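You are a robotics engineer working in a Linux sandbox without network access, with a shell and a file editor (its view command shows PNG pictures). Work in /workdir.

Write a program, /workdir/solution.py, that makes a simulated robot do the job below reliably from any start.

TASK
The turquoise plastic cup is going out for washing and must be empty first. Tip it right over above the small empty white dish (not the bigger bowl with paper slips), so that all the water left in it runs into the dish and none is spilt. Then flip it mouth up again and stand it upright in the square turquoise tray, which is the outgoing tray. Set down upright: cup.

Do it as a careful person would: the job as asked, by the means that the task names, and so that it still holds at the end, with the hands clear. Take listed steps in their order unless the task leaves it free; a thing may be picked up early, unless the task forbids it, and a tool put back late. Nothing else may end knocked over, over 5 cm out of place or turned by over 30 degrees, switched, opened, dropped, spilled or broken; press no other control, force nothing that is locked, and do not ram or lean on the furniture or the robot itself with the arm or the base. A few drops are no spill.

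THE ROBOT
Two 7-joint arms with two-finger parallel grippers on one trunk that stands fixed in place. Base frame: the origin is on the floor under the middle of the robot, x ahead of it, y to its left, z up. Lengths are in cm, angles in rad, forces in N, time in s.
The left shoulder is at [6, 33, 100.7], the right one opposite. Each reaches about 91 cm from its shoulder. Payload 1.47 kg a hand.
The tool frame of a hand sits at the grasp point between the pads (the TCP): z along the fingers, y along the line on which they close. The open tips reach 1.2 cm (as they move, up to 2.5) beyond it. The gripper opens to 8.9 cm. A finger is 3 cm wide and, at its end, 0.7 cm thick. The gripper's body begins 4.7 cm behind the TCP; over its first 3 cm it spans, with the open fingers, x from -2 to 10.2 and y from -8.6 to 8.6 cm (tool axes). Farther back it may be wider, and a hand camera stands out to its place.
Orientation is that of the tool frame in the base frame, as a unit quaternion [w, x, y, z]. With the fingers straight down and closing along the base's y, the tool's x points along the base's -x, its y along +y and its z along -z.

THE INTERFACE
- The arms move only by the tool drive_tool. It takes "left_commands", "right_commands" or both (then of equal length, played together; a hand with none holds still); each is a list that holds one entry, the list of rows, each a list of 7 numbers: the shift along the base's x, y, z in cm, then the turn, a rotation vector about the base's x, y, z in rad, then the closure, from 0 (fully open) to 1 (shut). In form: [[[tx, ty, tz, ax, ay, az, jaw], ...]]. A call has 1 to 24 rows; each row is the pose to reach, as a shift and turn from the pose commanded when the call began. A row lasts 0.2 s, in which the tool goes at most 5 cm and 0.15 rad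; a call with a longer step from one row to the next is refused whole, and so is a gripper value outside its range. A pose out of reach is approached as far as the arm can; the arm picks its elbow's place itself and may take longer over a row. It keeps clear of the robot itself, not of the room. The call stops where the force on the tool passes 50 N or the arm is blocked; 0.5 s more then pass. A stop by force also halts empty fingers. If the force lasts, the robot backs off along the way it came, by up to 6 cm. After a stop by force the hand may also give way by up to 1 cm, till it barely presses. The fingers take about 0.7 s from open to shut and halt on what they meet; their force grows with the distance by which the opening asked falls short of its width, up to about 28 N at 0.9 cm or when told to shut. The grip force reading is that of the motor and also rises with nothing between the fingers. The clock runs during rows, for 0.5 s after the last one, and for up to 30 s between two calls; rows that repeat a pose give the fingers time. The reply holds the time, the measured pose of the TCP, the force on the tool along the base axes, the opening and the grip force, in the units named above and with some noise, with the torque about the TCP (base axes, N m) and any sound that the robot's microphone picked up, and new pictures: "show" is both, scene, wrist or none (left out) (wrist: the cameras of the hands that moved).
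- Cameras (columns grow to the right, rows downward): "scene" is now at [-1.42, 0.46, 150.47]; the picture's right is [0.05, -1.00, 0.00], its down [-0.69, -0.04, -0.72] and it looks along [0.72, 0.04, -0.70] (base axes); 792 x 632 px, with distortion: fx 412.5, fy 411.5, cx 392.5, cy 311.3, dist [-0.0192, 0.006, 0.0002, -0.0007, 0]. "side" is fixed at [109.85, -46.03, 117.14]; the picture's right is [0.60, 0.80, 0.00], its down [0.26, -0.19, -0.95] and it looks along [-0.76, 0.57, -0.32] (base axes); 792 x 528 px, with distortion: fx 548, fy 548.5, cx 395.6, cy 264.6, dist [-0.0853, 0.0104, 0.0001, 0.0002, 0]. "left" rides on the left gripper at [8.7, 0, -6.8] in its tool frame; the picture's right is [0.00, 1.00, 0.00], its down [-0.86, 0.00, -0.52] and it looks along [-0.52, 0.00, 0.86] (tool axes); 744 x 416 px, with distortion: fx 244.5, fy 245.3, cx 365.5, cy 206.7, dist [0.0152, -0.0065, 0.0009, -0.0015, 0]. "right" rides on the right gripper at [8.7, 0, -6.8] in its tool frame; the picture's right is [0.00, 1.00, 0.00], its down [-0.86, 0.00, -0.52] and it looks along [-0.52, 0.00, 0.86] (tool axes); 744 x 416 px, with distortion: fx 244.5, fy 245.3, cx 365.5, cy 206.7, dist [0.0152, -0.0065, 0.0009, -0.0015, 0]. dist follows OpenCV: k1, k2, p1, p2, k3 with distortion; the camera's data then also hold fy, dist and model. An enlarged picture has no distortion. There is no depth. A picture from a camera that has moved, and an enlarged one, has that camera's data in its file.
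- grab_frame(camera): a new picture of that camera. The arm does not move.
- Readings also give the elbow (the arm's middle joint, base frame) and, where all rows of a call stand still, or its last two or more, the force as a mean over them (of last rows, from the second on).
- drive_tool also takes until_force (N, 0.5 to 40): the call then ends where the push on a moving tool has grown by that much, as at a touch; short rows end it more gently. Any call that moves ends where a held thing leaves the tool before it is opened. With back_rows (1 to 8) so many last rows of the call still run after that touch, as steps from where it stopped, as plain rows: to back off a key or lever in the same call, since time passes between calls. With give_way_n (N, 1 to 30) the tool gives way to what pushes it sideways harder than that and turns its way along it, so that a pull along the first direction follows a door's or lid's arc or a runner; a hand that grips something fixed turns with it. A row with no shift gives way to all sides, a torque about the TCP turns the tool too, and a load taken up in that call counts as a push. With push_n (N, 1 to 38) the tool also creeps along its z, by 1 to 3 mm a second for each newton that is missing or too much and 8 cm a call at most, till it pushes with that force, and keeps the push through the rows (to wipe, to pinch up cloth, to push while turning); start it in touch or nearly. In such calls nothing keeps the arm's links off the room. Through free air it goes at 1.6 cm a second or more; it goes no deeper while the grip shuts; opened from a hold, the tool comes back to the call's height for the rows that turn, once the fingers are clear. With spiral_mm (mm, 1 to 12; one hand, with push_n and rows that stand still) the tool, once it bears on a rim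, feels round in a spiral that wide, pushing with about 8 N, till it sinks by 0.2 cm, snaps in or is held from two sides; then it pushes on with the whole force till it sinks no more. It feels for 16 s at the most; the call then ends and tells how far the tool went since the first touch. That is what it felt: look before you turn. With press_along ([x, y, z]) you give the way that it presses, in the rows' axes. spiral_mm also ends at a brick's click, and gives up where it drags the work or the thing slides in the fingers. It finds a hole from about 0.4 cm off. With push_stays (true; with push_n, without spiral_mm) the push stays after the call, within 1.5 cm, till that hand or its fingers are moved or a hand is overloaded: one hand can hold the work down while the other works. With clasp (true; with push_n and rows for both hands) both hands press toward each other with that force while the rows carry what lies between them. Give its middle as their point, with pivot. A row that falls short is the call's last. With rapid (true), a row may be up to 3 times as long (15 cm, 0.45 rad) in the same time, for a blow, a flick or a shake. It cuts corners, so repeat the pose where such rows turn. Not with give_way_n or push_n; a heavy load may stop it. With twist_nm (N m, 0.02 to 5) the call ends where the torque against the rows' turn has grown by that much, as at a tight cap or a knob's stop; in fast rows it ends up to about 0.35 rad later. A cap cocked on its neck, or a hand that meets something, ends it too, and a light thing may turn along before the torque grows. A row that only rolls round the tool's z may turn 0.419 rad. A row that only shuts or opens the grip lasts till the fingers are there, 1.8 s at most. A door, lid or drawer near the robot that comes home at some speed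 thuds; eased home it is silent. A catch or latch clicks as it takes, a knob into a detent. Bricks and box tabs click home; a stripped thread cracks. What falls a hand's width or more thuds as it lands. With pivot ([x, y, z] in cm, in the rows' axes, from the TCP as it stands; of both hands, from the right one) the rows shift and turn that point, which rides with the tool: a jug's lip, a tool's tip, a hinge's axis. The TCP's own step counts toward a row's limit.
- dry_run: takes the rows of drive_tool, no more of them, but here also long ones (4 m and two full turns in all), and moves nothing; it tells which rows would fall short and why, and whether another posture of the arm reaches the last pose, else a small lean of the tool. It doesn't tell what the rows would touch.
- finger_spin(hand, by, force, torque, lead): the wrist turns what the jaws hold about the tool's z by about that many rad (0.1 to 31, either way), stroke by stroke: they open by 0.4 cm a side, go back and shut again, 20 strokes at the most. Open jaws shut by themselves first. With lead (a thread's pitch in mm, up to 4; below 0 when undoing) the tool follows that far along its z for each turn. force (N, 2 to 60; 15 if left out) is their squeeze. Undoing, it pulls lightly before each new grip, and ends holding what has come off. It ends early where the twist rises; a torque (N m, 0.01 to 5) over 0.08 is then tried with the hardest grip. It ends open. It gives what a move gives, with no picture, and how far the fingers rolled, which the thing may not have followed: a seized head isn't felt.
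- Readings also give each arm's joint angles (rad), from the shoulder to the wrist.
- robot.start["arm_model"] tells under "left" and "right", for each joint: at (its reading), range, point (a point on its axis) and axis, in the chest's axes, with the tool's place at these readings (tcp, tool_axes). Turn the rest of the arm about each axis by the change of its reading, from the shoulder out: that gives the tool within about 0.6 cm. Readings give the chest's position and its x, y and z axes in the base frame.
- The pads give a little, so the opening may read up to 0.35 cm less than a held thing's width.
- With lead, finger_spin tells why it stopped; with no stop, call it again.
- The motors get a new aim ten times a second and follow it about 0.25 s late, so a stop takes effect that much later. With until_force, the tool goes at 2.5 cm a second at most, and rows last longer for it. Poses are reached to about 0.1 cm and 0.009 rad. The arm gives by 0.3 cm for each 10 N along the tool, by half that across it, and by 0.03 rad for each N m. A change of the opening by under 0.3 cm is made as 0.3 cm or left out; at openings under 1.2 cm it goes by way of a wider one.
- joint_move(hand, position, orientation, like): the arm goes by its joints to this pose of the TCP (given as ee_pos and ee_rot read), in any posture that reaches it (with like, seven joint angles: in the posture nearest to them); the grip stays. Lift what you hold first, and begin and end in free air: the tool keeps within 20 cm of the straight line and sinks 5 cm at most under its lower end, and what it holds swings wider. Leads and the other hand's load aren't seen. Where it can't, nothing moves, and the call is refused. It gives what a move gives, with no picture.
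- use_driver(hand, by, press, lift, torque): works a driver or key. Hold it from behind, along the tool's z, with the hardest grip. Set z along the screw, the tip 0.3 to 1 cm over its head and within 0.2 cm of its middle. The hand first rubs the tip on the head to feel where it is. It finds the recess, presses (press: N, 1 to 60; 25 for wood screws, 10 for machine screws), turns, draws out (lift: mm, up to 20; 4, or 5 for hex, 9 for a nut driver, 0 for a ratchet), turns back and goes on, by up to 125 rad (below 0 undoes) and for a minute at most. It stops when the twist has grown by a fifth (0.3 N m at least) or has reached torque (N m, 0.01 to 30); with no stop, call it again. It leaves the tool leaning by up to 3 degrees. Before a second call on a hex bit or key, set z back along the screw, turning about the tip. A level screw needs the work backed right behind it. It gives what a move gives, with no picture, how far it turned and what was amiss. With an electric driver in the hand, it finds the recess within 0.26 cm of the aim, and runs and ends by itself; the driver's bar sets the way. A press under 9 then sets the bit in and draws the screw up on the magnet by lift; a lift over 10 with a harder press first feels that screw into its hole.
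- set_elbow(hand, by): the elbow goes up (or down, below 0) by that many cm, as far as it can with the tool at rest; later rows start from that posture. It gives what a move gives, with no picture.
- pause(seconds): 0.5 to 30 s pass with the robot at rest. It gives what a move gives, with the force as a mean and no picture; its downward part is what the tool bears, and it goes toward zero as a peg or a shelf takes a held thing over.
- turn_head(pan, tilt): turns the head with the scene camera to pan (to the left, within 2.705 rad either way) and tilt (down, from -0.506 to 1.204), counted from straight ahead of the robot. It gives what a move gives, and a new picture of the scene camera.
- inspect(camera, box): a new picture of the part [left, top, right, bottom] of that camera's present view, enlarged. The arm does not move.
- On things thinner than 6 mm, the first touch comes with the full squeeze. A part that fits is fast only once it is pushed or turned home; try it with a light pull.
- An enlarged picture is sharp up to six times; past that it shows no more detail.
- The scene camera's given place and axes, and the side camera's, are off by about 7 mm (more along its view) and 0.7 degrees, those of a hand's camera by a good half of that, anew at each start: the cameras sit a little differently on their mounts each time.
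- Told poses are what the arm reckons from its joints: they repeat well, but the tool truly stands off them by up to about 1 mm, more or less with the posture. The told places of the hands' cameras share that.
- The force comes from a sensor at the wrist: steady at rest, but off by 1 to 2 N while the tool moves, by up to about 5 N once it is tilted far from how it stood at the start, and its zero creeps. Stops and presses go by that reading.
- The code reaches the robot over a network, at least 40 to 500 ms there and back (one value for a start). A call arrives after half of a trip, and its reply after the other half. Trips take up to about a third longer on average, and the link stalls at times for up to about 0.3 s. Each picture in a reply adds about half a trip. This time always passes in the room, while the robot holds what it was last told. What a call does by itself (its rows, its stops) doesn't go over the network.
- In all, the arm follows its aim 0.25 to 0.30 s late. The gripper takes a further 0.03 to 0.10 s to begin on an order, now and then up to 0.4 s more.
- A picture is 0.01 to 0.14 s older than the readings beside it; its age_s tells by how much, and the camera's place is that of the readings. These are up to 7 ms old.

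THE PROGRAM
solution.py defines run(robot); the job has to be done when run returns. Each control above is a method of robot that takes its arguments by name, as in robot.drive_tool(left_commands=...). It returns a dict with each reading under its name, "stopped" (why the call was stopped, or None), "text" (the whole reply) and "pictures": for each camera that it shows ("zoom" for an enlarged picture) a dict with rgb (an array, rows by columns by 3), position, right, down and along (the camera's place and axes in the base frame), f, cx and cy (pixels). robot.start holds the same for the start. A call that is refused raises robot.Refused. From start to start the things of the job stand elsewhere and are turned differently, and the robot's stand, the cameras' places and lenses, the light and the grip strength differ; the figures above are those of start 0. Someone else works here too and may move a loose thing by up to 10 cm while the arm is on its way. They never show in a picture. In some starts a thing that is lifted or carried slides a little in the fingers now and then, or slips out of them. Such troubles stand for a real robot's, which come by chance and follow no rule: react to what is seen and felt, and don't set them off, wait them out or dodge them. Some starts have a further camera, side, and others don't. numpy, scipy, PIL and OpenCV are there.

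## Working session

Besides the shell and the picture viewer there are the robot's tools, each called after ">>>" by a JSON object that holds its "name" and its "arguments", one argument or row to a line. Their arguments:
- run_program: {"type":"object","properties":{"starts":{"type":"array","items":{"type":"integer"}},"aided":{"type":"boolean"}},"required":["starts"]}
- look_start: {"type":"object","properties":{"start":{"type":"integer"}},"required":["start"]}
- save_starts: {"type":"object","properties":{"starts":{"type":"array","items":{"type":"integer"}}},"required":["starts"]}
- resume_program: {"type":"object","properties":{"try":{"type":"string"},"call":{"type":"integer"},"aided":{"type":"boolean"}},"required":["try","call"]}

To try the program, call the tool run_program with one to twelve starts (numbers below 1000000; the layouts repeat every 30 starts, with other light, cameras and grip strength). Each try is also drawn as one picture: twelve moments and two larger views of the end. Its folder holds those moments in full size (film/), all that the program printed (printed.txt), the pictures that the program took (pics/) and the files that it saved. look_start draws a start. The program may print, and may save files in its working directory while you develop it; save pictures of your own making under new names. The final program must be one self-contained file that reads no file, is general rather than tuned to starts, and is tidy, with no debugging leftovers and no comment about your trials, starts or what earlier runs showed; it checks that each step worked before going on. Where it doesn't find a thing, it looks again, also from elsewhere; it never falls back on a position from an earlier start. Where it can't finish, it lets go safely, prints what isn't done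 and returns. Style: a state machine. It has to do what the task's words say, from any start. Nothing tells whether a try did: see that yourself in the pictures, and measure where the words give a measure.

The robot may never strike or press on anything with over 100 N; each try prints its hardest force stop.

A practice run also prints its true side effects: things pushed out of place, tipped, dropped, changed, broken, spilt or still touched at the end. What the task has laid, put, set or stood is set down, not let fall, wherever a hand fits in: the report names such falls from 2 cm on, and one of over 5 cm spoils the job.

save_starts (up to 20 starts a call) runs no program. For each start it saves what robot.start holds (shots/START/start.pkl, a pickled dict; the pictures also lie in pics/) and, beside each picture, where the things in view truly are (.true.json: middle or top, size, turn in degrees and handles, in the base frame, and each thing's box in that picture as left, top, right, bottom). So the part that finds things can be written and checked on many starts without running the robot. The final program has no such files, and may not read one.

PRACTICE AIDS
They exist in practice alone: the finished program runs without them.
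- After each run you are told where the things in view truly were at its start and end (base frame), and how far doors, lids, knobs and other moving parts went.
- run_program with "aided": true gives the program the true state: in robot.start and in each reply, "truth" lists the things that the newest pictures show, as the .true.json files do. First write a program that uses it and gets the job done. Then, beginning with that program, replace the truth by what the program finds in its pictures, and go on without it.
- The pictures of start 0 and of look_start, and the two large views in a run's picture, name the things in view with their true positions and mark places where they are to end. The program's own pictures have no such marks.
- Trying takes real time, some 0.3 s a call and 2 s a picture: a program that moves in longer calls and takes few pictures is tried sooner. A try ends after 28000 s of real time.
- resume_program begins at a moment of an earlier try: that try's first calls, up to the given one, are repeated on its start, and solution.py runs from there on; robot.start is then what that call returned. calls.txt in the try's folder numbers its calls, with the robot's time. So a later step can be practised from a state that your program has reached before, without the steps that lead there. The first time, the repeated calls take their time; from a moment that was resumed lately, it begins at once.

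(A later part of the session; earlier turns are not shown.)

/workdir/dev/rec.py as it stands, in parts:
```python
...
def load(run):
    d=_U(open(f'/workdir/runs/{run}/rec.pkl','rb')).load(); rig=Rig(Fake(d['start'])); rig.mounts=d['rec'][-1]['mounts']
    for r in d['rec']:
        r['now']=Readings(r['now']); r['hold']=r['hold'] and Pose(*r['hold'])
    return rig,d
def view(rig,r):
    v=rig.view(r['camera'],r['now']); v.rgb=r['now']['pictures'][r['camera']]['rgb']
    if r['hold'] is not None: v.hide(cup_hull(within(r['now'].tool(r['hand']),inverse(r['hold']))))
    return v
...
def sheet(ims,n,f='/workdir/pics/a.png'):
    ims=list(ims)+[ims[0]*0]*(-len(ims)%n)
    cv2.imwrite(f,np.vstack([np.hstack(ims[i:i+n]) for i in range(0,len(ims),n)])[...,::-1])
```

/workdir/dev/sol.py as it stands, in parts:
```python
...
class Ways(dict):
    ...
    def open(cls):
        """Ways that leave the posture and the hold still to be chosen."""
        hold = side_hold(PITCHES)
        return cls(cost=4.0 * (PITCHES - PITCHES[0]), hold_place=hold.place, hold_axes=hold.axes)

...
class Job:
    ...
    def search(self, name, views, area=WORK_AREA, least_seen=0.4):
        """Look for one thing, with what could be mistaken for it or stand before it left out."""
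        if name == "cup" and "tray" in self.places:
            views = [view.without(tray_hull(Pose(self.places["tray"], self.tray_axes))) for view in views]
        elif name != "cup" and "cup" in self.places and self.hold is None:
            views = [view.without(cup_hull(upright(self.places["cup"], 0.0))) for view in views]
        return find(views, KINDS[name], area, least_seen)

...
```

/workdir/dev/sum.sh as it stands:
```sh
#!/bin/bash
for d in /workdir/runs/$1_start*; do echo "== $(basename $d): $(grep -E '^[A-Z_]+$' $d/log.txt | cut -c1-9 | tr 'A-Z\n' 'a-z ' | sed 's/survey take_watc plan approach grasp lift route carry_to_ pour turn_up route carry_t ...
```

>>> {"name": "run_program", "arguments": {
  "starts": [2,3,5,6,7,8,9,10,11,12,14,16],
  "aided": true
}}

```text
start 2: the program ran to its end; ended at 744 s after 300 calls; force stops 0; side effects: none; picture: runs/008_start2/film.png
truly, at the start (base frame, cm): brush water cup middle [80.6, 18.0, 79.9], turned -114.0 degrees; white sorting dish middle [64.9, 14.3, 77.4], turned -33.0 degrees; scrap tray top [57.1, -16.2, 75.4], turned -7.0 degrees; scrap tray middle [57.1, -16.2, 76.5], turned -7.0 degrees
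truly, at the end (base frame, cm): brush water cup middle [80.6, 18.0, 79.9], turned -114.0 degrees; white sorting dish middle [64.9, 14.3, 77.4], turned -33.0 degrees; scrap tray top [57.1, -16.2, 75.4], turned -7.0 degrees
truly, parts that move: blue album back cover turns from 0 (shut) to 120 (open) degrees: 0 at the start, 0 to 0 on the way, 0 at the end; pale blue album page turns from 0 (shut) to 120 (open) degrees: 0 at the start, 0 to 0 on the way, 0 at the end; pocket album page turns from 0 (shut) to 120 (open) degrees: 0 at the start, 0 to 0 on the way, 0 at the end; silver yarn wrap turns from 0 (shut) to 170 (open) degrees: 0 at the start, 0 to 0 on the way, 0 at the end; thick yarn strands turns from 0 (shut) to 170 (open) degrees: -0 at the start, -0 to -0 on the way, -0 at the end; teal album cover turns from 0 (shut) to 150 (open) degrees: -0 at the start, -0 to -0 on the way, -0 at the end; long yarn tassel turns from 0 (shut) to 190 (open) degrees: -0 at the start, -0 to -0 on the way, -0 at the end; upper yarn knot turns from 0 (shut) to 190 (open) degrees: 0 at the start, 0 to 0 on the way, 0 at the end
grasp: the cup is not between the fingers
grasp: the cup is not between the fingers
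grasp: the cup is not between the fingers
grasp: the cup is not between the fingers
grasp: the cup is not between the fingers
grasp: the cup is not between the fingers
grasp: the cup is not between the fingers
grasp: the cup is not between the fingers
grasp: the cup is not between the fingers
grasp: the cup is not between the fingers
grasp: the cup is not between the fingers
grasp: the cup is not between the fingers
Not done: the cup is not standing in the tray, and it is not emptied.

start 3: the program ran to its end; ended at 109 s after 46 calls; force stops 0; side effects: none; picture: runs/008_start3/film.png
truly, at the start (base frame, cm): brush water cup middle [51.2, -0.4, 79.9], turned -49.0 degrees; white sorting dish middle [75.5, 4.3, 77.4], turned -79.0 degrees; scrap tray top [52.2, -20.5, 75.4], turned -149.0 degrees; scrap tray middle [52.2, -20.5, 76.5], turned -149.0 degrees
truly, at the end (base frame, cm): brush water cup middle [51.9, -20.8, 79.7], turned -46.0 degrees; white sorting dish middle [75.5, 4.3, 77.4], turned -79.0 degrees; scrap tray top [52.2, -20.5, 75.4], turned -149.0 degrees; purple tasselled tag middle [61.0, 40.5, 83.2], turned -90.0 degrees; teal album cover middle [58.0, 44.2, 81.8], turned to -0.0 degrees (shut 0.0, open 150.0); winter mini album middle [61.6, 43.3, 82.1], turned -90.0 degrees; pocket album page middle [61.1, 40.0, 80.7], turned to 0.0 degrees (shut 0.0, open 120.0)
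truly, parts that move: blue album back cover turns from 0 (shut) to 120 (open) degrees: 0 at the start, 0 to 0 on the way, 0 at the end; pale blue album page turns from 0 (shut) to 120 (open) degrees: 0 at the start, 0 to 0 on the way, 0 at the end; silver yarn wrap turns from 0 (shut) to 170 (open) degrees: 0 at the start, 0 to 0 on the way, 0 at the end; pocket album page turns from 0 (shut) to 120 (open) degrees: 0 at the start, 0 to 0 on the way, 0 at the end; thick yarn strands turns from 0 (shut) to 170 (open) degrees: -0 at the start, -0 to -0 on the way, -0 at the end; upper yarn knot turns from 0 (shut) to 190 (open) degrees: 0 at the start, 0 to 0 on the way, 0 at the end; long yarn tassel turns from 0 (shut) to 190 (open) degrees: -0 at the start, -0 to -0 on the way, -0 at the end; teal album cover turns from 0 (shut) to 150 (open) degrees: -0 at the start, -0 to -0 on the way, -0 at the end
Done: the cup was emptied into the dish and stands in the tray.

start 5: the program ran to its end; ended at 100 s after 46 calls; force stops 0; side effects: none; picture: runs/008_start5/film.png
truly, at the start (base frame, cm): brush water cup middle [55.0, 2.5, 79.9], turned 136.0 degrees; white sorting dish middle [74.4, 3.1, 77.4], turned 36.0 degrees; scrap tray top [58.3, -29.1, 75.4], turned 65.0 degrees; scrap tray middle [58.3, -29.1, 76.5], turned 65.0 degrees
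truly, at the end (base frame, cm): brush water cup middle [58.1, -29.5, 79.7], turned 142.0 degrees; white sorting dish middle [74.4, 3.1, 77.4], turned 36.0 degrees; scrap tray top [58.3, -29.1, 75.4], turned 65.0 degrees; teal album cover middle [63.0, 39.2, 81.8], turned to -0.0 degrees (shut 0.0, open 150.0)
truly, parts that move: blue album back cover turns from 0 (shut) to 120 (open) degrees: 0 at the start, 0 to 0 on the way, 0 at the end; pale blue album page turns from 0 (shut) to 120 (open) degrees: 0 at the start, 0 to 0 on the way, 0 at the end; pocket album page turns from 0 (shut) to 120 (open) degrees: 0 at the start, 0 to 0 on the way, 0 at the end; silver yarn wrap turns from 0 (shut) to 170 (open) degrees: 0 at the start, 0 to 0 on the way, 0 at the end; thick yarn strands turns from 0 (shut) to 170 (open) degrees: -0 at the start, -0 to -0 on the way, -0 at the end; teal album cover turns from 0 (shut) to 150 (open) degrees: -0 at the start, -0 to -0 on the way, -0 at the end; upper yarn knot turns from 0 (shut) to 190 (open) degrees: 0 at the start, 0 to 0 on the way, 0 at the end; long yarn tassel turns from 0 (shut) to 190 (open) degrees: -0 at the start, -0 to -0 on the way, -0 at the end
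Done: the cup was emptied into the dish and stands in the tray.

start 6: the program ran to its end; ended at 102 s after 48 calls; force stops 0; side effects: none; picture: runs/008_start6/film.png
truly, at the start (base frame, cm): brush water cup middle [63.1, 11.1, 79.9], turned 19.0 degrees; white sorting dish middle [84.8, 30.1, 77.4], turned 121.0 degrees; scrap tray top [64.6, -12.4, 75.4], turned -92.0 degrees
truly, at the end (base frame, cm): brush water cup middle [64.8, -11.3, 79.7], turned -9.0 degrees; white sorting dish middle [84.8, 30.1, 77.4], turned 121.0 degrees; scrap tray top [64.5, -12.0, 75.4], turned -91.0 degrees
truly, parts that move: blue album back cover turns from 0 (shut) to 120 (open) degrees: 0 at the start, 0 to 0 on the way, 0 at the end; pocket album page turns from 0 (shut) to 120 (open) degrees: 0 at the start, 0 to 0 on the way, 0 at the end; pale blue album page turns from 0 (shut) to 120 (open) degrees: 0 at the start, 0 to 0 on the way, 0 at the end; teal album cover turns from 0 (shut) to 150 (open) degrees: -0 at the start, -0 to -0 on the way, -0 at the end; silver yarn wrap turns from 0 (shut) to 170 (open) degrees: 0 at the start, 0 to 0 on the way, 0 at the end; thick yarn strands turns from 0 (shut) to 170 (open) degrees: -0 at the start, -0 to -0 on the way, -0 at the end; long yarn tassel turns from 0 (shut) to 190 (open) degrees: -0 at the start, -0 to -0 on the way, -0 at the end; upper yarn knot turns from 0 (shut) to 190 (open) degrees: 0 at the start, 0 to 0 on the way, 0 at the end
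Done: the cup was emptied into the dish and stands in the tray.

start 7: the program ran to its end; ended at 147 s after 59 calls; force stops 0; side effects: none; picture: runs/008_start7/film.png
truly, at the start (base frame, cm): brush water cup middle [68.9, 9.2, 79.9], turned -21.0 degrees; white sorting dish middle [63.9, 24.2, 77.4], turned -26.0 degrees; scrap tray top [82.5, -10.4, 75.4], turned -167.0 degrees
truly, at the end (base frame, cm): brush water cup middle [82.3, -10.6, 79.7], turned -41.0 degrees; white sorting dish middle [63.9, 24.2, 77.4], turned -26.0 degrees; scrap tray top [82.5, -10.4, 75.4], turned -167.0 degrees
truly, parts that move: blue album back cover turns from 0 (shut) to 120 (open) degrees: 0 at the start, 0 to 0 on the way, 0 at the end; pale blue album page turns from 0 (shut) to 120 (open) degrees: 0 at the start, 0 to 0 on the way, 0 at the end; pocket album page turns from 0 (shut) to 120 (open) degrees: 0 at the start, 0 to 0 on the way, 0 at the end; silver yarn wrap turns from 0 (shut) to 170 (open) degrees: 0 at the start, 0 to 0 on the way, 0 at the end; thick yarn strands turns from 0 (shut) to 170 (open) degrees: -0 at the start, -0 to -0 on the way, -0 at the end; teal album cover turns from 0 (shut) to 150 (open) degrees: -0 at the start, -0 to -0 on the way, -0 at the end; long yarn tassel turns from 0 (shut) to 190 (open) degrees: -0 at the start, -0 to -0 on the way, -0 at the end; upper yarn knot turns from 0 (shut) to 190 (open) degrees: 0 at the start, 0 to 0 on the way, 0 at the end
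check: the cup is not seen standing
Done: the cup was emptied into the dish and stands in the tray.

start 8: the program ran to its end; ended at 152 s after 68 calls; force stops 0; side effects: water cup tipped; scrap tray tipped; scrap tray was pushed out of place; scrap tray is still touched; picture: runs/008_start8/film.png
truly, at the start (base frame, cm): brush water cup middle [67.5, 7.4, 79.9], turned 137.0 degrees; white sorting dish middle [85.4, 24.1, 77.4], turned 160.0 degrees; scrap tray top [65.5, -26.6, 75.4], turned -13.0 degrees
truly, at the end (base frame, cm): brush water cup middle [41.1, -6.3, 3.2], turned -148.0 degrees; white sorting dish middle [85.4, 24.1, 77.4], turned 160.0 degrees; scrap tray top [40.6, 29.3, 117.7], turned -86.0 degrees; scrap tray middle [39.7, 29.8, 117.6], turned -86.0 degrees
truly, parts that move: blue album back cover turns from 0 (shut) to 120 (open) degrees: 0 at the start, 0 to 0 on the way, 0 at the end; pocket album page turns from 0 (shut) to 120 (open) degrees: 0 at the start, 0 to 0 on the way, 0 at the end; pale blue album page turns from 0 (shut) to 120 (open) degrees: 0 at the start, 0 to 0 on the way, 0 at the end; teal album cover turns from 0 (shut) to 150 (open) degrees: -0 at the start, -0 to -0 on the way, -0 at the end; silver yarn wrap turns from 0 (shut) to 170 (open) degrees: 0 at the start, 0 to 0 on the way, 0 at the end; thick yarn strands turns from 0 (shut) to 170 (open) degrees: -0 at the start, -0 to -0 on the way, -0 at the end; long yarn tassel turns from 0 (shut) to 190 (open) degrees: -0 at the start, -0 to -0 on the way, -0 at the end; upper yarn knot turns from 0 (shut) to 190 (open) degrees: 0 at the start, 0 to 0 on the way, 0 at the end
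check: the cup is not seen standing
Not found standing on the desk: cup, tray
Not done: the cup is not standing in the tray.

start 9: the program ran to its end; ended at 667 s after 332 calls; force stops 0; side effects: none; picture: runs/008_start9/film.png
truly, at the start (base frame, cm): brush water cup middle [60.5, 25.6, 79.9], turned -4.0 degrees; white sorting dish middle [76.1, 29.5, 77.4], turned -1.0 degrees; scrap tray top [68.3, -12.9, 75.4], turned -74.0 degrees; scrap tray middle [68.3, -12.9, 76.5], turned -74.0 degrees
truly, at the end (base frame, cm): brush water cup middle [60.5, 25.6, 79.9], turned -4.0 degrees; white sorting dish middle [76.1, 29.5, 77.4], turned -1.0 degrees; scrap tray top [68.3, -12.9, 75.4], turned -74.0 degrees; button middle [58.0, -41.0, 79.9], slid to -0.0 (shut 0.0, open 0.2); purple tasselled tag middle [61.0, 45.5, 83.2], turned -90.0 degrees; teal album cover middle [58.0, 49.2, 81.8], turned to -0.0 degrees (shut 0.0, open 150.0)
truly, parts that move: blue album back cover turns from 0 (shut) to 120 (open) degrees: 0 at the start, 0 to 0 on the way, 0 at the end; pale blue album page turns from 0 (shut) to 120 (open) degrees: 0 at the start, 0 to 0 on the way, 0 at the end; pocket album page turns from 0 (shut) to 120 (open) degrees: 0 at the start, 0 to 0 on the way, 0 at the end; silver yarn wrap turns from 0 (shut) to 170 (open) degrees: 0 at the start, 0 to 0 on the way, 0 at the end; thick yarn strands turns from 0 (shut) to 170 (open) degrees: -0 at the start, -0 to -0 on the way, -0 at the end; long yarn tassel turns from 0 (shut) to 190 (open) degrees: -0 at the start, -0 to -0 on the way, -0 at the end; upper yarn knot turns from 0 (shut) to 190 (open) degrees: 0 at the start, 0 to 0 on the way, 0 at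 the end; teal album cover turns from 0 (shut) to 150 (open) degrees: -0 at the start, -0 to -0 on the way, -0 at the end
grasp: the cup is not between the fingers
grasp: the cup is not between the fingers
grasp: the cup is not between the fingers
grasp: the cup is not between the fingers
grasp: the cup is not between the fingers
grasp: the cup is not between the fingers
grasp: the cup is not between the fingers
grasp: the cup is not between the fingers
grasp: the cup is not between the fingers
grasp: the cup is not between the fingers
grasp: the cup is not between the fingers
grasp: the cup is not between the fingers
Not done: the cup is not standing in the tray, and it is not emptied.

start 10: the program ran to its end; ended at 167 s after 89 calls; force stops 0; side effects: none; picture: runs/008_start10/film.png
truly, at the start (base frame, cm): brush water cup middle [65.3, 6.7, 79.9], turned -1.0 degrees; white sorting dish middle [79.1, 15.5, 77.4], turned -142.0 degrees; scrap tray top [66.5, -31.4, 75.4], turned 114.0 degrees
truly, at the end (base frame, cm): brush water cup middle [66.5, -31.4, 79.7], turned -49.0 degrees; white sorting dish middle [79.1, 15.5, 77.4], turned -142.0 degrees; scrap tray top [66.5, -31.4, 75.4], turned 114.0 degrees
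truly, parts that move: blue album back cover turns from 0 (shut) to 120 (open) degrees: 0 at the start, 0 to 0 on the way, 0 at the end; pocket album page turns from 0 (shut) to 120 (open) degrees: 0 at the start, 0 to 0 on the way, 0 at the end; pale blue album page turns from 0 (shut) to 120 (open) degrees: 0 at the start, 0 to 0 on the way, 0 at the end; teal album cover turns from 0 (shut) to 150 (open) degrees: -0 at the start, -0 to -0 on the way, -0 at the end; silver yarn wrap turns from 0 (shut) to 170 (open) degrees: 0 at the start, 0 to 0 on the way, 0 at the end; thick yarn strands turns from 0 (shut) to 170 (open) degrees: -0 at the start, -0 to -0 on the way, -0 at the end; upper yarn knot turns from 0 (shut) to 190 (open) degrees: 0 at the start, 0 to 0 on the way, 0 at the end; round album tag turns from 0 (shut) to 150 (open) degrees: 0 at the start, 0 to 0 on the way, 0 at the end
carry_to_tray: stopped in row 16 (right hand): the held thing left the tool; the commanded pose is now the measured one
Done: the cup was emptied into the dish and stands in the tray.

start 11: the program ran to its end; ended at 99 s after 48 calls; force stops 0; side effects: none; picture: runs/008_start11/film.png
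truly, at the start (base frame, cm): brush water cup middle [73.4, 7.0, 79.9], turned 112.0 degrees; white sorting dish middle [76.9, 26.9, 77.4], turned -85.0 degrees; scrap tray top [61.5, -10.5, 75.4], turned -78.0 degrees
truly, at the end (base frame, cm): brush water cup middle [61.4, -10.2, 79.7], turned 87.0 degrees; white sorting dish middle [76.9, 26.9, 77.4], turned -85.0 degrees; scrap tray top [61.5, -10.5, 75.4], turned -78.0 degrees; button middle [58.0, -41.0, 79.9], slid to -0.0 (shut 0.0, open 0.2); purple tasselled tag middle [61.0, 45.5, 83.2], turned -90.0 degrees; teal album cover middle [58.0, 49.2, 81.8], turned to -0.0 degrees (shut 0.0, open 150.0)
truly, parts that move: blue album back cover turns from 0 (shut) to 120 (open) degrees: 0 at the start, 0 to 0 on the way, 0 at the end; pale blue album page turns from 0 (shut) to 120 (open) degrees: 0 at the start, 0 to 0 on the way, 0 at the end; pocket album page turns from 0 (shut) to 120 (open) degrees: 0 at the start, 0 to 0 on the way, 0 at the end; silver yarn wrap turns from 0 (shut) to 170 (open) degrees: 0 at the start, 0 to 0 on the way, 0 at the end; thick yarn strands turns from 0 (shut) to 170 (open) degrees: -0 at the start, -0 to -0 on the way, -0 at the end; long yarn tassel turns from 0 (shut) to 190 (open) degrees: -0 at the start, -0 to -0 on the way, -0 at the end; upper yarn knot turns from 0 (shut) to 190 (open) degrees: 0 at the start, 0 to 0 on the way, 0 at the end; teal album cover turns from 0 (shut) to 150 (open) degrees: -0 at the start, -0 to -0 on the way, -0 at the end
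Done: the cup was emptied into the dish and stands in the tray.

start 12: the program ran to its end; ended at 108 s after 48 calls; force stops 0; side effects: none; picture: runs/008_start12/film.png
truly, at the start (base frame, cm): brush water cup middle [74.9, 0.6, 79.9], turned -66.0 degrees; white sorting dish middle [60.2, 0.5, 77.4], turned 145.0 degrees; scrap tray top [55.8, -22.4, 75.4], turned -90.0 degrees; scrap tray middle [55.8, -22.4, 76.5], turned -90.0 degrees; button middle [63.0, -46.0, 79.9], slid to -0.0 (shut 0.0, open 0.2)
truly, at the end (base frame, cm): brush water cup middle [55.4, -22.1, 79.7], turned -79.0 degrees; white sorting dish middle [60.2, 0.5, 77.4], turned 145.0 degrees; scrap tray top [55.8, -22.4, 75.4], turned -90.0 degrees
truly, parts that move: button slides from 0 (shut) to 2 (open) mm: -0 at the start, -0 to -0 on the way, -0 at the end; blue album back cover turns from 0 (shut) to 120 (open) degrees: 0 at the start, 0 to 0 on the way, 0 at the end; pale blue album page turns from 0 (shut) to 120 (open) degrees: 0 at the start, 0 to 0 on the way, 0 at the end; pocket album page turns from 0 (shut) to 120 (open) degrees: 0 at the start, 0 to 0 on the way, 0 at the end; silver yarn wrap turns from 0 (shut) to 170 (open) degrees: 0 at the start, 0 to 0 on the way, 0 at the end; thick yarn strands turns from 0 (shut) to 170 (open) degrees: -0 at the start, -0 to -0 on the way, -0 at the end; teal album cover turns from 0 (shut) to 150 (open) degrees: -0 at the start, -0 to -0 on the way, -0 at the end; long yarn tassel turns from 0 (shut) to 190 (open) degrees: -0 at the start, -0 to -0 on the way, -0 at the end
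Done: the cup was emptied into the dish and stands in the tray.

start 14: the program ran to its end; ended at 99 s after 49 calls; force stops 0; side effects: none; picture: runs/008_start14/film.png
truly, at the start (base frame, cm): brush water cup middle [55.3, 19.4, 79.9], turned -94.0 degrees; white sorting dish middle [86.3, 8.6, 77.4], turned 112.0 degrees; scrap tray top [60.4, -18.0, 75.4], turned 93.0 degrees
truly, at the end (base frame, cm): brush water cup middle [59.6, -17.7, 79.7], turned -157.0 degrees; white sorting dish middle [86.3, 8.6, 77.4], turned 112.0 degrees; scrap tray top [60.4, -18.0, 75.4], turned 93.0 degrees
truly, parts that move: blue album back cover turns from 0 (shut) to 120 (open) degrees: 0 at the start, 0 to 0 on the way, 0 at the end; pale blue album page turns from 0 (shut) to 120 (open) degrees: 0 at the start, 0 to 0 on the way, 0 at the end; pocket album page turns from 0 (shut) to 120 (open) degrees: 0 at the start, 0 to 0 on the way, 0 at the end; silver yarn wrap turns from 0 (shut) to 170 (open) degrees: 0 at the start, 0 to 0 on the way, 0 at the end; thick yarn strands turns from 0 (shut) to 170 (open) degrees: -0 at the start, -0 to -0 on the way, -0 at the end; teal album cover turns from 0 (shut) to 150 (open) degrees: -0 at the start, -0 to -0 on the way, -0 at the end; long yarn tassel turns from 0 (shut) to 190 (open) degrees: -0 at the start, -0 to -0 on the way, -0 at the end; upper yarn knot turns from 0 (shut) to 190 (open) degrees: 0 at the start, 0 to 0 on the way, 0 at the end
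Done: the cup was emptied into the dish and stands in the tray.

start 16: the program ran to its end; ended at 145 s after 72 calls; force stops 0; side effects: none; picture: runs/008_start16/film.png
truly, at the start (base frame, cm): brush water cup middle [58.1, -4.9, 79.9], turned -35.0 degrees; white sorting dish middle [57.2, 9.7, 77.4], turned 61.0 degrees; scrap tray top [86.5, -18.8, 75.4], turned 11.0 degrees; purple tasselled tag middle [66.0, 35.5, 83.2], turned -90.0 degrees; teal album cover middle [63.0, 39.2, 81.8], turned to -0.0 degrees (shut 0.0, open 150.0); lilac vellum scrap middle [58.6, 34.3, 75.6], its own corners [[56.5, 36.3, 75.6], [57.9, 33.4, 75.6], [60.5, 31.7, 75.6], [59.4, 35.7, 75.6]], 100% lying open; pocket album page middle [66.1, 35.0, 80.7], turned to 0.0 degrees (shut 0.0, open 120.0); winter mini album middle [66.6, 38.3, 82.1], turned -90.0 degrees; blue album back cover middle [70.7, 31.8, 81.4], turned to 0.0 degrees (shut 0.0, open 120.0); pale blue album page middle [69.4, 34.6, 81.3], turned to 0.0 degrees (shut 0.0, open 120.0); thick yarn strands middle [71.1, 39.5, 84.8], turned to -0.0 degrees (shut 0.0, open 170.0); silver yarn wrap middle [73.0, 38.9, 86.0], turned to 0.0 degrees (shut 0.0, open 170.0); round album tag middle [65.6, 42.9, 80.2], turned to 0.0 degrees (shut 0.0, open 150.0); long yarn tassel middle [73.1, 38.3, 83.0], turned to -0.0 degrees (shut 0.0, open 190.0); upper yarn knot middle [74.0, 40.6, 86.0], turned to 0.0 degrees (shut 0.0, open 190.0)
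truly, at the end (base frame, cm): brush water cup middle [86.3, -18.9, 79.7], turned -52.0 degrees; white sorting dish middle [57.2, 9.7, 77.4], turned 61.0 degrees; scrap tray top [86.5, -18.8, 75.4], turned 11.0 degrees; teal album cover middle [63.0, 39.2, 81.8], turned to -0.0 degrees (shut 0.0, open 150.0)
truly, parts that move: teal album cover turns from 0 (shut) to 150 (open) degrees: -0 at the start, -0 to -0 on the way, -0 at the end; pocket album page turns from 0 (shut) to 120 (open) degrees: 0 at the start, 0 to 0 on the way, 0 at the end; blue album back cover turns from 0 (shut) to 120 (open) degrees: 0 at the start, 0 to 0 on the way, 0 at the end; pale blue album page turns from 0 (shut) to 120 (open) degrees: 0 at the start, 0 to 0 on the way, 0 at the end; thick yarn strands turns from 0 (shut) to 170 (open) degrees: -0 at the start, -0 to -0 on the way, -0 at the end; silver yarn wrap turns from 0 (shut) to 170 (open) degrees: 0 at the start, 0 to 0 on the way, 0 at the end; round album tag turns from 0 (shut) to 150 (open) degrees: 0 at the start, 0 to 0 on the way, 0 at the end; long yarn tassel turns from 0 (shut) to 190 (open) degrees: -0 at the start, -0 to -0 on the way, -0 at the end
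Done: the cup was emptied into the dish and stands in the tray.
```

```bash
cd /workdir && dev/sum.sh 008
```

```text
== 008_start10: survey take_watc plan approach grasp lift route carry_to_ pour turn_up route carry_to_ recover survey take_watc plan approach start_ove plan approach grasp lift route carry_to_ set_down release check finish 
   SETBACK stopped in row 16 (right hand): the held thing left the tool; the commanded pose is now the measured one
== 008_start11: PLAIN 
== 008_start12: PLAIN 
== 008_start14: PLAIN 
== 008_start16: survey take_watc plan approach grasp lift route carry_to_ pour turn_up route hand_over set_down release check start_ove plan approach grasp lift route carry_to_ set_down release check finish 
== 008_start2: survey take_watc plan approach grasp recover survey take_watc plan approach grasp recover survey take_watc plan approach grasp recover survey take_watc plan approach grasp recover survey take_watc plan approach grasp recover survey take_watc plan approach grasp recover survey take_watc plan approach grasp recover survey take_watc plan approach grasp recover survey take_watc plan approach grasp recover survey take_watc plan approach grasp recover survey take_watc plan approach grasp recover survey take_watc plan approach grasp recover give_up 
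   locate ['left', 'right', 'scene'] cup moved None at [80.94 18.12] err [0.34 0.12];
   SETBACK the cup is not between the fingers
   locate ['left', 'right', 'scene'] cup moved None at [80.94 18.14] err [0.34 0.14];
   SETBACK the cup is not between the fingers
   locate ['left', 'right', 'scene'] cup moved None at [80.95 18.13] err [0.35 0.13];
   SETBACK the cup is not between the fingers
   locate ['left', 'right', 'scene'] cup moved None at [80.94 18.15] err [0.34 0.15];
   SETBACK the cup is not between the fingers
== 008_start3: PLAIN 
== 008_start5: PLAIN 
== 008_start6: PLAIN 
== 008_start7: survey take_watc plan approach grasp lift route carry_to_ pour turn_up route carry_to_ set_down release check recover survey take_watc finish 
   locate ['right', 'left', 'scene'] cup moved None at [ 82.54 -10.32] err [0.24 0.28]; tray moved 0.50 at [ 82.93 -10.4 ] err [ 0.43 -0.  ];
   SETBACK the cup is not seen standing
== 008_start8: survey take_watc plan approach grasp lift route carry_to_ pour turn_up route carry_to_ set_down release check recover survey give_up 
   locate ['left', 'right', 'scene'] dish moved None at [85.82 24.36] err [0.42 0.26];
   locate ['left', 'right', 'scene'] tray moved None at [ 65.36 -26.73] err [-0.14 -0.13];
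   !! MOVED tray [ 65.5 -26.6  76.5] [ 57.2 -23.5 100.7] left
   locate ['left', 'right', 'scene'] cup moved None at [ 65.42 -26.84] err [ 8.22 -3.04]; tray moved None at [ 65.36 -26.73] err [ 8.16 -3.23];
   SETBACK the cup is not seen standing
   !! MOVED tray [ 57.2 -23.5 101.8] [ 40.7  29.2 117.7] left
   !! MOVED tray [ 40.7  29.2 117.7] [ 39.7  29.7 117.5] left
   !! MOVED tray [ 39.7  29.7 117.5] [ 40.7  29.2 117.7] right
== 008_start9: survey take_watc plan approach grasp recover survey take_watc plan approach grasp recover survey take_watc plan approach grasp recover survey take_watc plan approach grasp recover survey take_watc plan approach grasp recover survey take_watc plan approach grasp recover survey take_watc plan approach grasp recover survey take_watc plan approach grasp recover survey take_watc plan approach grasp recover survey take_watc plan approach grasp recover survey take_watc plan approach grasp recover survey take_watc plan approach grasp recover give_up 
   locate ['left', 'right', 'scene'] cup moved None at [60.37 25.77] err [-0.13  0.17];
   SETBACK the cup is not between the fingers
   locate ['left', 'right', 'scene'] cup moved None at [60.38 25.82] err [-0.12  0.22];
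   SETBACK the cup is not between the fingers
   locate ['left', 'right', 'scene'] cup moved None at [60.37 25.81] err [-0.13  0.21];
   SETBACK the cup is not between the fingers
   locate ['left', 'right', 'scene'] cup moved None at [60.37 25.81] err [-0.13  0.21];
   SETBACK the cup is not between the fingers
```

```bash
cd /workdir && grep -A22 "^TURN_UP" runs/008_start8/log.txt | cut -c1-230; grep -A8 "^CARRY_TO_TRAY" runs/008_start6/log.txt | cut -c1-200;  grep -A12 "^CARRY_TO_TRAY" runs/008_start10/log.txt | cut -c1-200 | head -14; cat > dev/t22.py <<'E'
from rec import *
ims=[]
for run,sts in (('008_start8',('carry_to_tray','check')),('008_start2',('grasp',)),('008_start9',('grasp',)),('008_start7',('check',))):
    rig,d=load(run); n=0
    for i,r in enumerate(d['rec']):
        if r['state'] in sts and r['camera']!='scene' and n<(1 if 'grasp' in sts else 4):
            n+=1; v=view(rig,r); im=np.where(v.clear[...,None],v.rgb,(v.rgb*.7+(60,0,0)).astype(np.uint8)); im=cv2.resize(im,None,fx=.62,fy=.62,interpolation=cv2.INTER_AREA); cv2.putText(im,f"{run[4:]} {r['state']} {r['camera']}",(5,15),0,.5,(255,255,0)); ims.append(im)
sheet(ims,3)
E
python3 dev/t22.py
```

```text
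TURN_UP
      drive_tool left t 74.9 [82.52, 29.09, 87.96] [ 0.42  0.99 -0.21  1.32 -1.72  1.02  1.18] w 6.64 22.7 F [-0.1, 2.1, -1.1] 
      drive_tool left t 78.3 [83.84, 25.9, 86.0] [ 0.38  1.06 -0.11  1.17 -1.59  0.99  2.19] w 6.64 22.3 F [-0.3, 2.2, -0.8] 
ROUTE
   locate ['left', 'right'] tray moved 0.41 at [ 65.36 -26.73] err [-0.14 -0.13];
   hold [-0.38 -0.05  4.91] pitch 16.5 err [0.2  0.22 0.26] {'yaw': 173.0, 'tilt': 0, 'foot_top_z': [80.8, 89.4]}
   way left cpu 0.4 cost 4.81 pitch 17 put_heading -23 before [ 0.8   1.07  0.08  1.09 -2.13  0.52  2.26]
CARRY_TO_TRAY
      drive_tool left t 82.8 [74.38, -0.38, 86.18] [ 0.64  0.86 -0.02  1.48 -1.94  0.83  2.38] w 6.51 24.7 F [-0.7, 2.4, 0.1] 
      drive_tool left t 86.0 [64.99, -26.64, 86.35] [ 0.77  1.07  0.12  1.09 -2.16  0.53  2.25] w 6.45 23.4 F [-1.3, 2.0, 1.1] 
   locate ['left', 'right', 'scene'] tray moved None at [ 65.36 -26.73] err [-0.14 -0.13];
   hold [-0.3  -0.12  3.72] pitch 19.7 err [0.09 0.07 0.4 ] {'yaw': 105.0, 'tilt': 4, 'foot_top_z': [81.9, 91.1]}
SET_DOWN
      drive_tool left t 89.2 [65.01, -26.67, 83.62] [ 0.76  1.13  0.14  1.04 -2.09  0.51  2.16] w 6.45 24.1 F [-1.1, 2.1, 0.8] 
      drive_tool left t 92.6 [65.08, -26.82, 79.87] [ 0.77  1.22  0.13  0.97 -2.15  0.52  2.24] w 6.45 23.5 F [-0.7, 2.0, 2.0] stopped in row 13 (left hand): the force on the tool changed by as much as was asked; the commanded pos
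RELEASE
      drive_tool left t 94.3 [65.08, -26.71, 79.82] [ 0.77  1.22  0.13  0.98 -2.15  0.52  2.24] w 8.91 0.0 F [-1.0, 2.2, 0.4] 
      drive_tool left t 96.9 [57.24, -23.38, 82.81] [ 0.83  0.86  0.12  1.51 -2.25  0.67  2.47] w 8.91 0.1 F [-1.2, 2.2, 0.4] 
      drive_tool left t 99.7 [57.22, -23.44, 104.99] [ 0.76  0.51  0.17  1.53 -1.78  0.52  1.91] w 8.91 0.1 F [-1.2, 2.2, -0.2] 
CHECK
   !! MOVED tray [ 65.5 -26.6  76.5] [ 57.2 -23.5 100.7] left
   locate ['left', 'right', 'scene'] cup moved None at [ 65.42 -26.84] err [ 8.22 -3.04]; tray moved None at [ 65.36 -26.73] err [ 8.16 -3.23];
   SETBACK the cup is not seen standing
CARRY_TO_TRAY
      drive_tool left t 84.0 [64.4, -11.89, 86.25] [ 0.7   0.74  0.09  1.68 -2.28  0.8   2.55] w 6.48 25.2 F [0.2, -0.5, -1.0] 
   locate ['left', 'right'] tray moved 0.04 at [ 64.97 -12.12] err [0.37 0.28];
   hold [-0.67  0.14  4.25] pitch 15.3 err [ 0.13 -0.16  0.07] {'yaw': -11.0, 'tilt': 1, 'foot_top_z': [81.8, 90.5]}
SET_DOWN
      drive_tool left t 86.4 [64.29, -11.86, 84.14] [ 0.7   0.78  0.09  1.67 -2.3   0.81  2.57] w 6.48 25.1 F [0.0, -0.7, -0.9] 
      drive_tool left t 90.1 [64.43, -11.84, 79.85] [ 0.72  0.88  0.07  1.62 -2.33  0.84  2.63] w 6.48 25.6 F [0.0, -0.8, 0.2] stopped in row 15 (left hand): the force on the tool changed by as much a
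RELEASE
      drive_tool left t 91.6 [64.39, -11.83, 79.87] [ 0.72  0.87  0.08  1.62 -2.33  0.83  2.62] w 8.89 0.1 F [0.1, -0.7, -0.6] 
CARRY_TO_TRAY
      drive_tool right t 77.1 [68.01, -26.17, 87.23] [ 0.3   0.49  0.05  2.08 -2.06  1.02  2.62] w 0.0 22.8 F [-0.5, 0.0, 0.1] stopped in row 16 (right hand): the held thing left the tool; the command
   SETBACK stopped in row 16 (right hand): the held thing left the tool; the commanded pose is now the measured one
RECOVER
      drive_tool right t 78.9 [67.99, -26.18, 87.2] [ 0.3   0.49  0.05  2.08 -2.06  1.02  2.62] w 8.88 0.1 F [-0.5, 0.5, 0.1] 
      drive_tool right t 81.2 [67.99, -26.19, 105.06] [ 0.27  0.13  0.06  2.07 -1.81  0.86  2.19] w 8.88 0.1 F [0.0, 0.3, -0.1] 
      joint_move right t 83.2 [50.86, -41.84, 112.15] [ 0.04 -0.36  0.05  2.18 -0.76  1.09  2.32] w 8.88 0.1 F [0.0, 0.2, 0.0] 
      joint_move right t 85.2 [36.9, -31.47, 117.28] [-0.18 -0.85  0.02  2.28  0.3   1.34  2.44] w 8.88 0.1 F [-0.2, -0.1, 0.0] 
SURVEY
      joint_move left t 92.2 [61.14, 17.73, 107.83] [ 0.2   0.35  0.09  1.27 -0.03  1.52 -2.85] w 8.88 0.0 F [0.4, 0.1, -0.3] 
      joint_move right t 99.0 [61.15, -17.72, 107.81] [ 0.23  0.35  0.05  1.27 -0.02  1.52 -2.86] w 8.88 0.1 F [-0.1, 0.2, 0.2] 
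   places tray [-0.01 -0.03] cup [-0.43  0.11] dish [0.13 0.13] {'left': array([-0.4 , -0.18,  0.63, -0.  ]), 'right': array([-0.27,  0.07,  0.46, -0.  ])}
TAKE_WATCH
--
```

```bash
cd /workdir && cat > dev/wid.py <<'E'
import sys,glob,re
for d in sorted(glob.glob(f'/workdir/runs/{sys.argv[1]}_start*'),key=lambda d:int(d.split('start')[1])):
    o=[];st=''
    for l in open(d+'/log.txt'):
        if re.match(r'^[A-Z_]+$',l.strip()):
            st=l.strip(); 
            if st in('POUR','TURN_UP','CARRY_TO_TRAY','RELEASE','HAND_OVER'): o.append('|'+st[0]+st[-1])
        m=re.search(r'drive_tool.* w ([0-9.]+) ([0-9.]+)',l)
        if m and float(m[1])<8: o.append('%.2f/%.0f'%(float(m[1]),float(m[2])))
        m=re.search(r'hold \[ ?(\S+) +(\S+) +(\S+) *\] pitch (\S+)',l)
        if m: o.append('<%.1f,%.1f,%.0f>'%(float(m[1]),float(m[3]),float(m[4])))
    if len(o)>3: print(d.split('/')[-1],' '.join(o))
E
python3 dev/wid.py 008
```

```text
008_start3 6.89/28 6.89/28 <-0.2,5.7,13> 6.89/28 <-0.3,5.7,14> |PR 6.89/28 6.89/27 6.89/27 |TP 6.89/28 6.89/28 <-0.2,5.7,14> |CY 6.89/28 <-0.2,5.7,17> 6.89/28 6.89/27 |RE
008_start5 6.91/27 6.91/26 <-0.4,5.8,15> 6.91/27 <-0.4,5.7,13> |PR 6.91/26 6.78/24 6.78/24 |TP 6.78/24 6.72/21 <-0.4,5.1,12> |CY 6.59/24 <-0.3,4.6,11> 6.59/24 6.59/24 |RE
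008_start6 6.80/29 6.80/28 <-0.3,5.8,16> 6.80/28 <-0.3,5.8,16> |PR 6.80/28 6.80/27 6.80/27 |TP 6.55/27 6.55/27 <-0.5,4.7,14> |CY 6.48/25 <-0.7,4.2,15> 6.48/25 6.48/26 |RE
008_start7 6.96/27 6.96/27 <-0.3,5.9,14> 6.96/28 <-0.4,5.9,14> |PR 6.96/28 6.96/27 6.96/27 |TP 6.96/28 6.96/27 <-0.3,5.8,13> |CY 6.96/28 <-0.2,5.8,19> 6.96/28 6.96/27 |RE
008_start8 6.80/28 6.80/27 <-0.3,5.6,13> 6.71/24 <-0.4,5.2,14> |PR 6.71/26 6.71/25 6.71/24 |TP 6.64/23 6.64/22 <-0.4,4.9,16> |CY 6.51/25 6.45/23 <-0.3,3.7,20> 6.45/24 6.45/24 |RE
008_start10 6.97/28 6.99/28 <-0.2,5.9,13> 6.99/28 <-0.3,5.9,13> |PR 6.99/28 6.89/26 6.89/26 |TP 6.89/26 6.89/26 <-0.3,5.8,14> |CY 0.00/23 7.07/27 7.07/27 <-0.6,6.3,14> |CY 7.07/28 <-0.6,6.4,16> 7.07/28 7.07/27 |RE
008_start11 6.97/28 6.97/28 <-0.5,5.8,15> 6.97/28 <-0.3,5.8,13> |PR 6.97/28 6.88/26 6.88/26 |TP 6.88/26 6.88/26 <-0.5,5.5,14> |CY 6.88/25 <-0.5,5.5,17> 6.88/26 6.88/25 |RE
008_start12 6.90/21 6.90/22 <-0.2,5.5,16> 6.90/21 <-0.1,5.5,14> |PR 6.90/20 6.90/21 6.90/20 |TP 6.90/20 6.90/20 <-0.1,5.5,14> |CY 6.90/21 <-0.1,5.5,16> 6.90/21 6.90/20 |RE
008_start14 6.89/28 6.89/28 <-0.2,5.8,14> 6.89/28 6.89/27 <-0.3,5.7,13> |PR 6.89/28 6.89/27 6.89/27 |TP 6.89/27 6.89/27 <-0.4,5.7,14> |CY 6.89/27 <-0.5,5.8,20> 6.89/27 6.89/27 |RE
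008_start16 6.92/28 6.92/28 <-0.3,5.7,15> 6.92/27 <-0.3,5.7,14> |PR 6.92/28 6.80/24 6.63/26 |TP 6.52/23 6.44/27 <-0.6,4.2,15> |HR 6.44/27 6.44/27 6.44/27 |RE 6.92/28 6.84/26 <-0.4,5.8,15> |CY 6.69/27 <-0.6,5.2,15> 6.69/27 6.69/28 |RE
```

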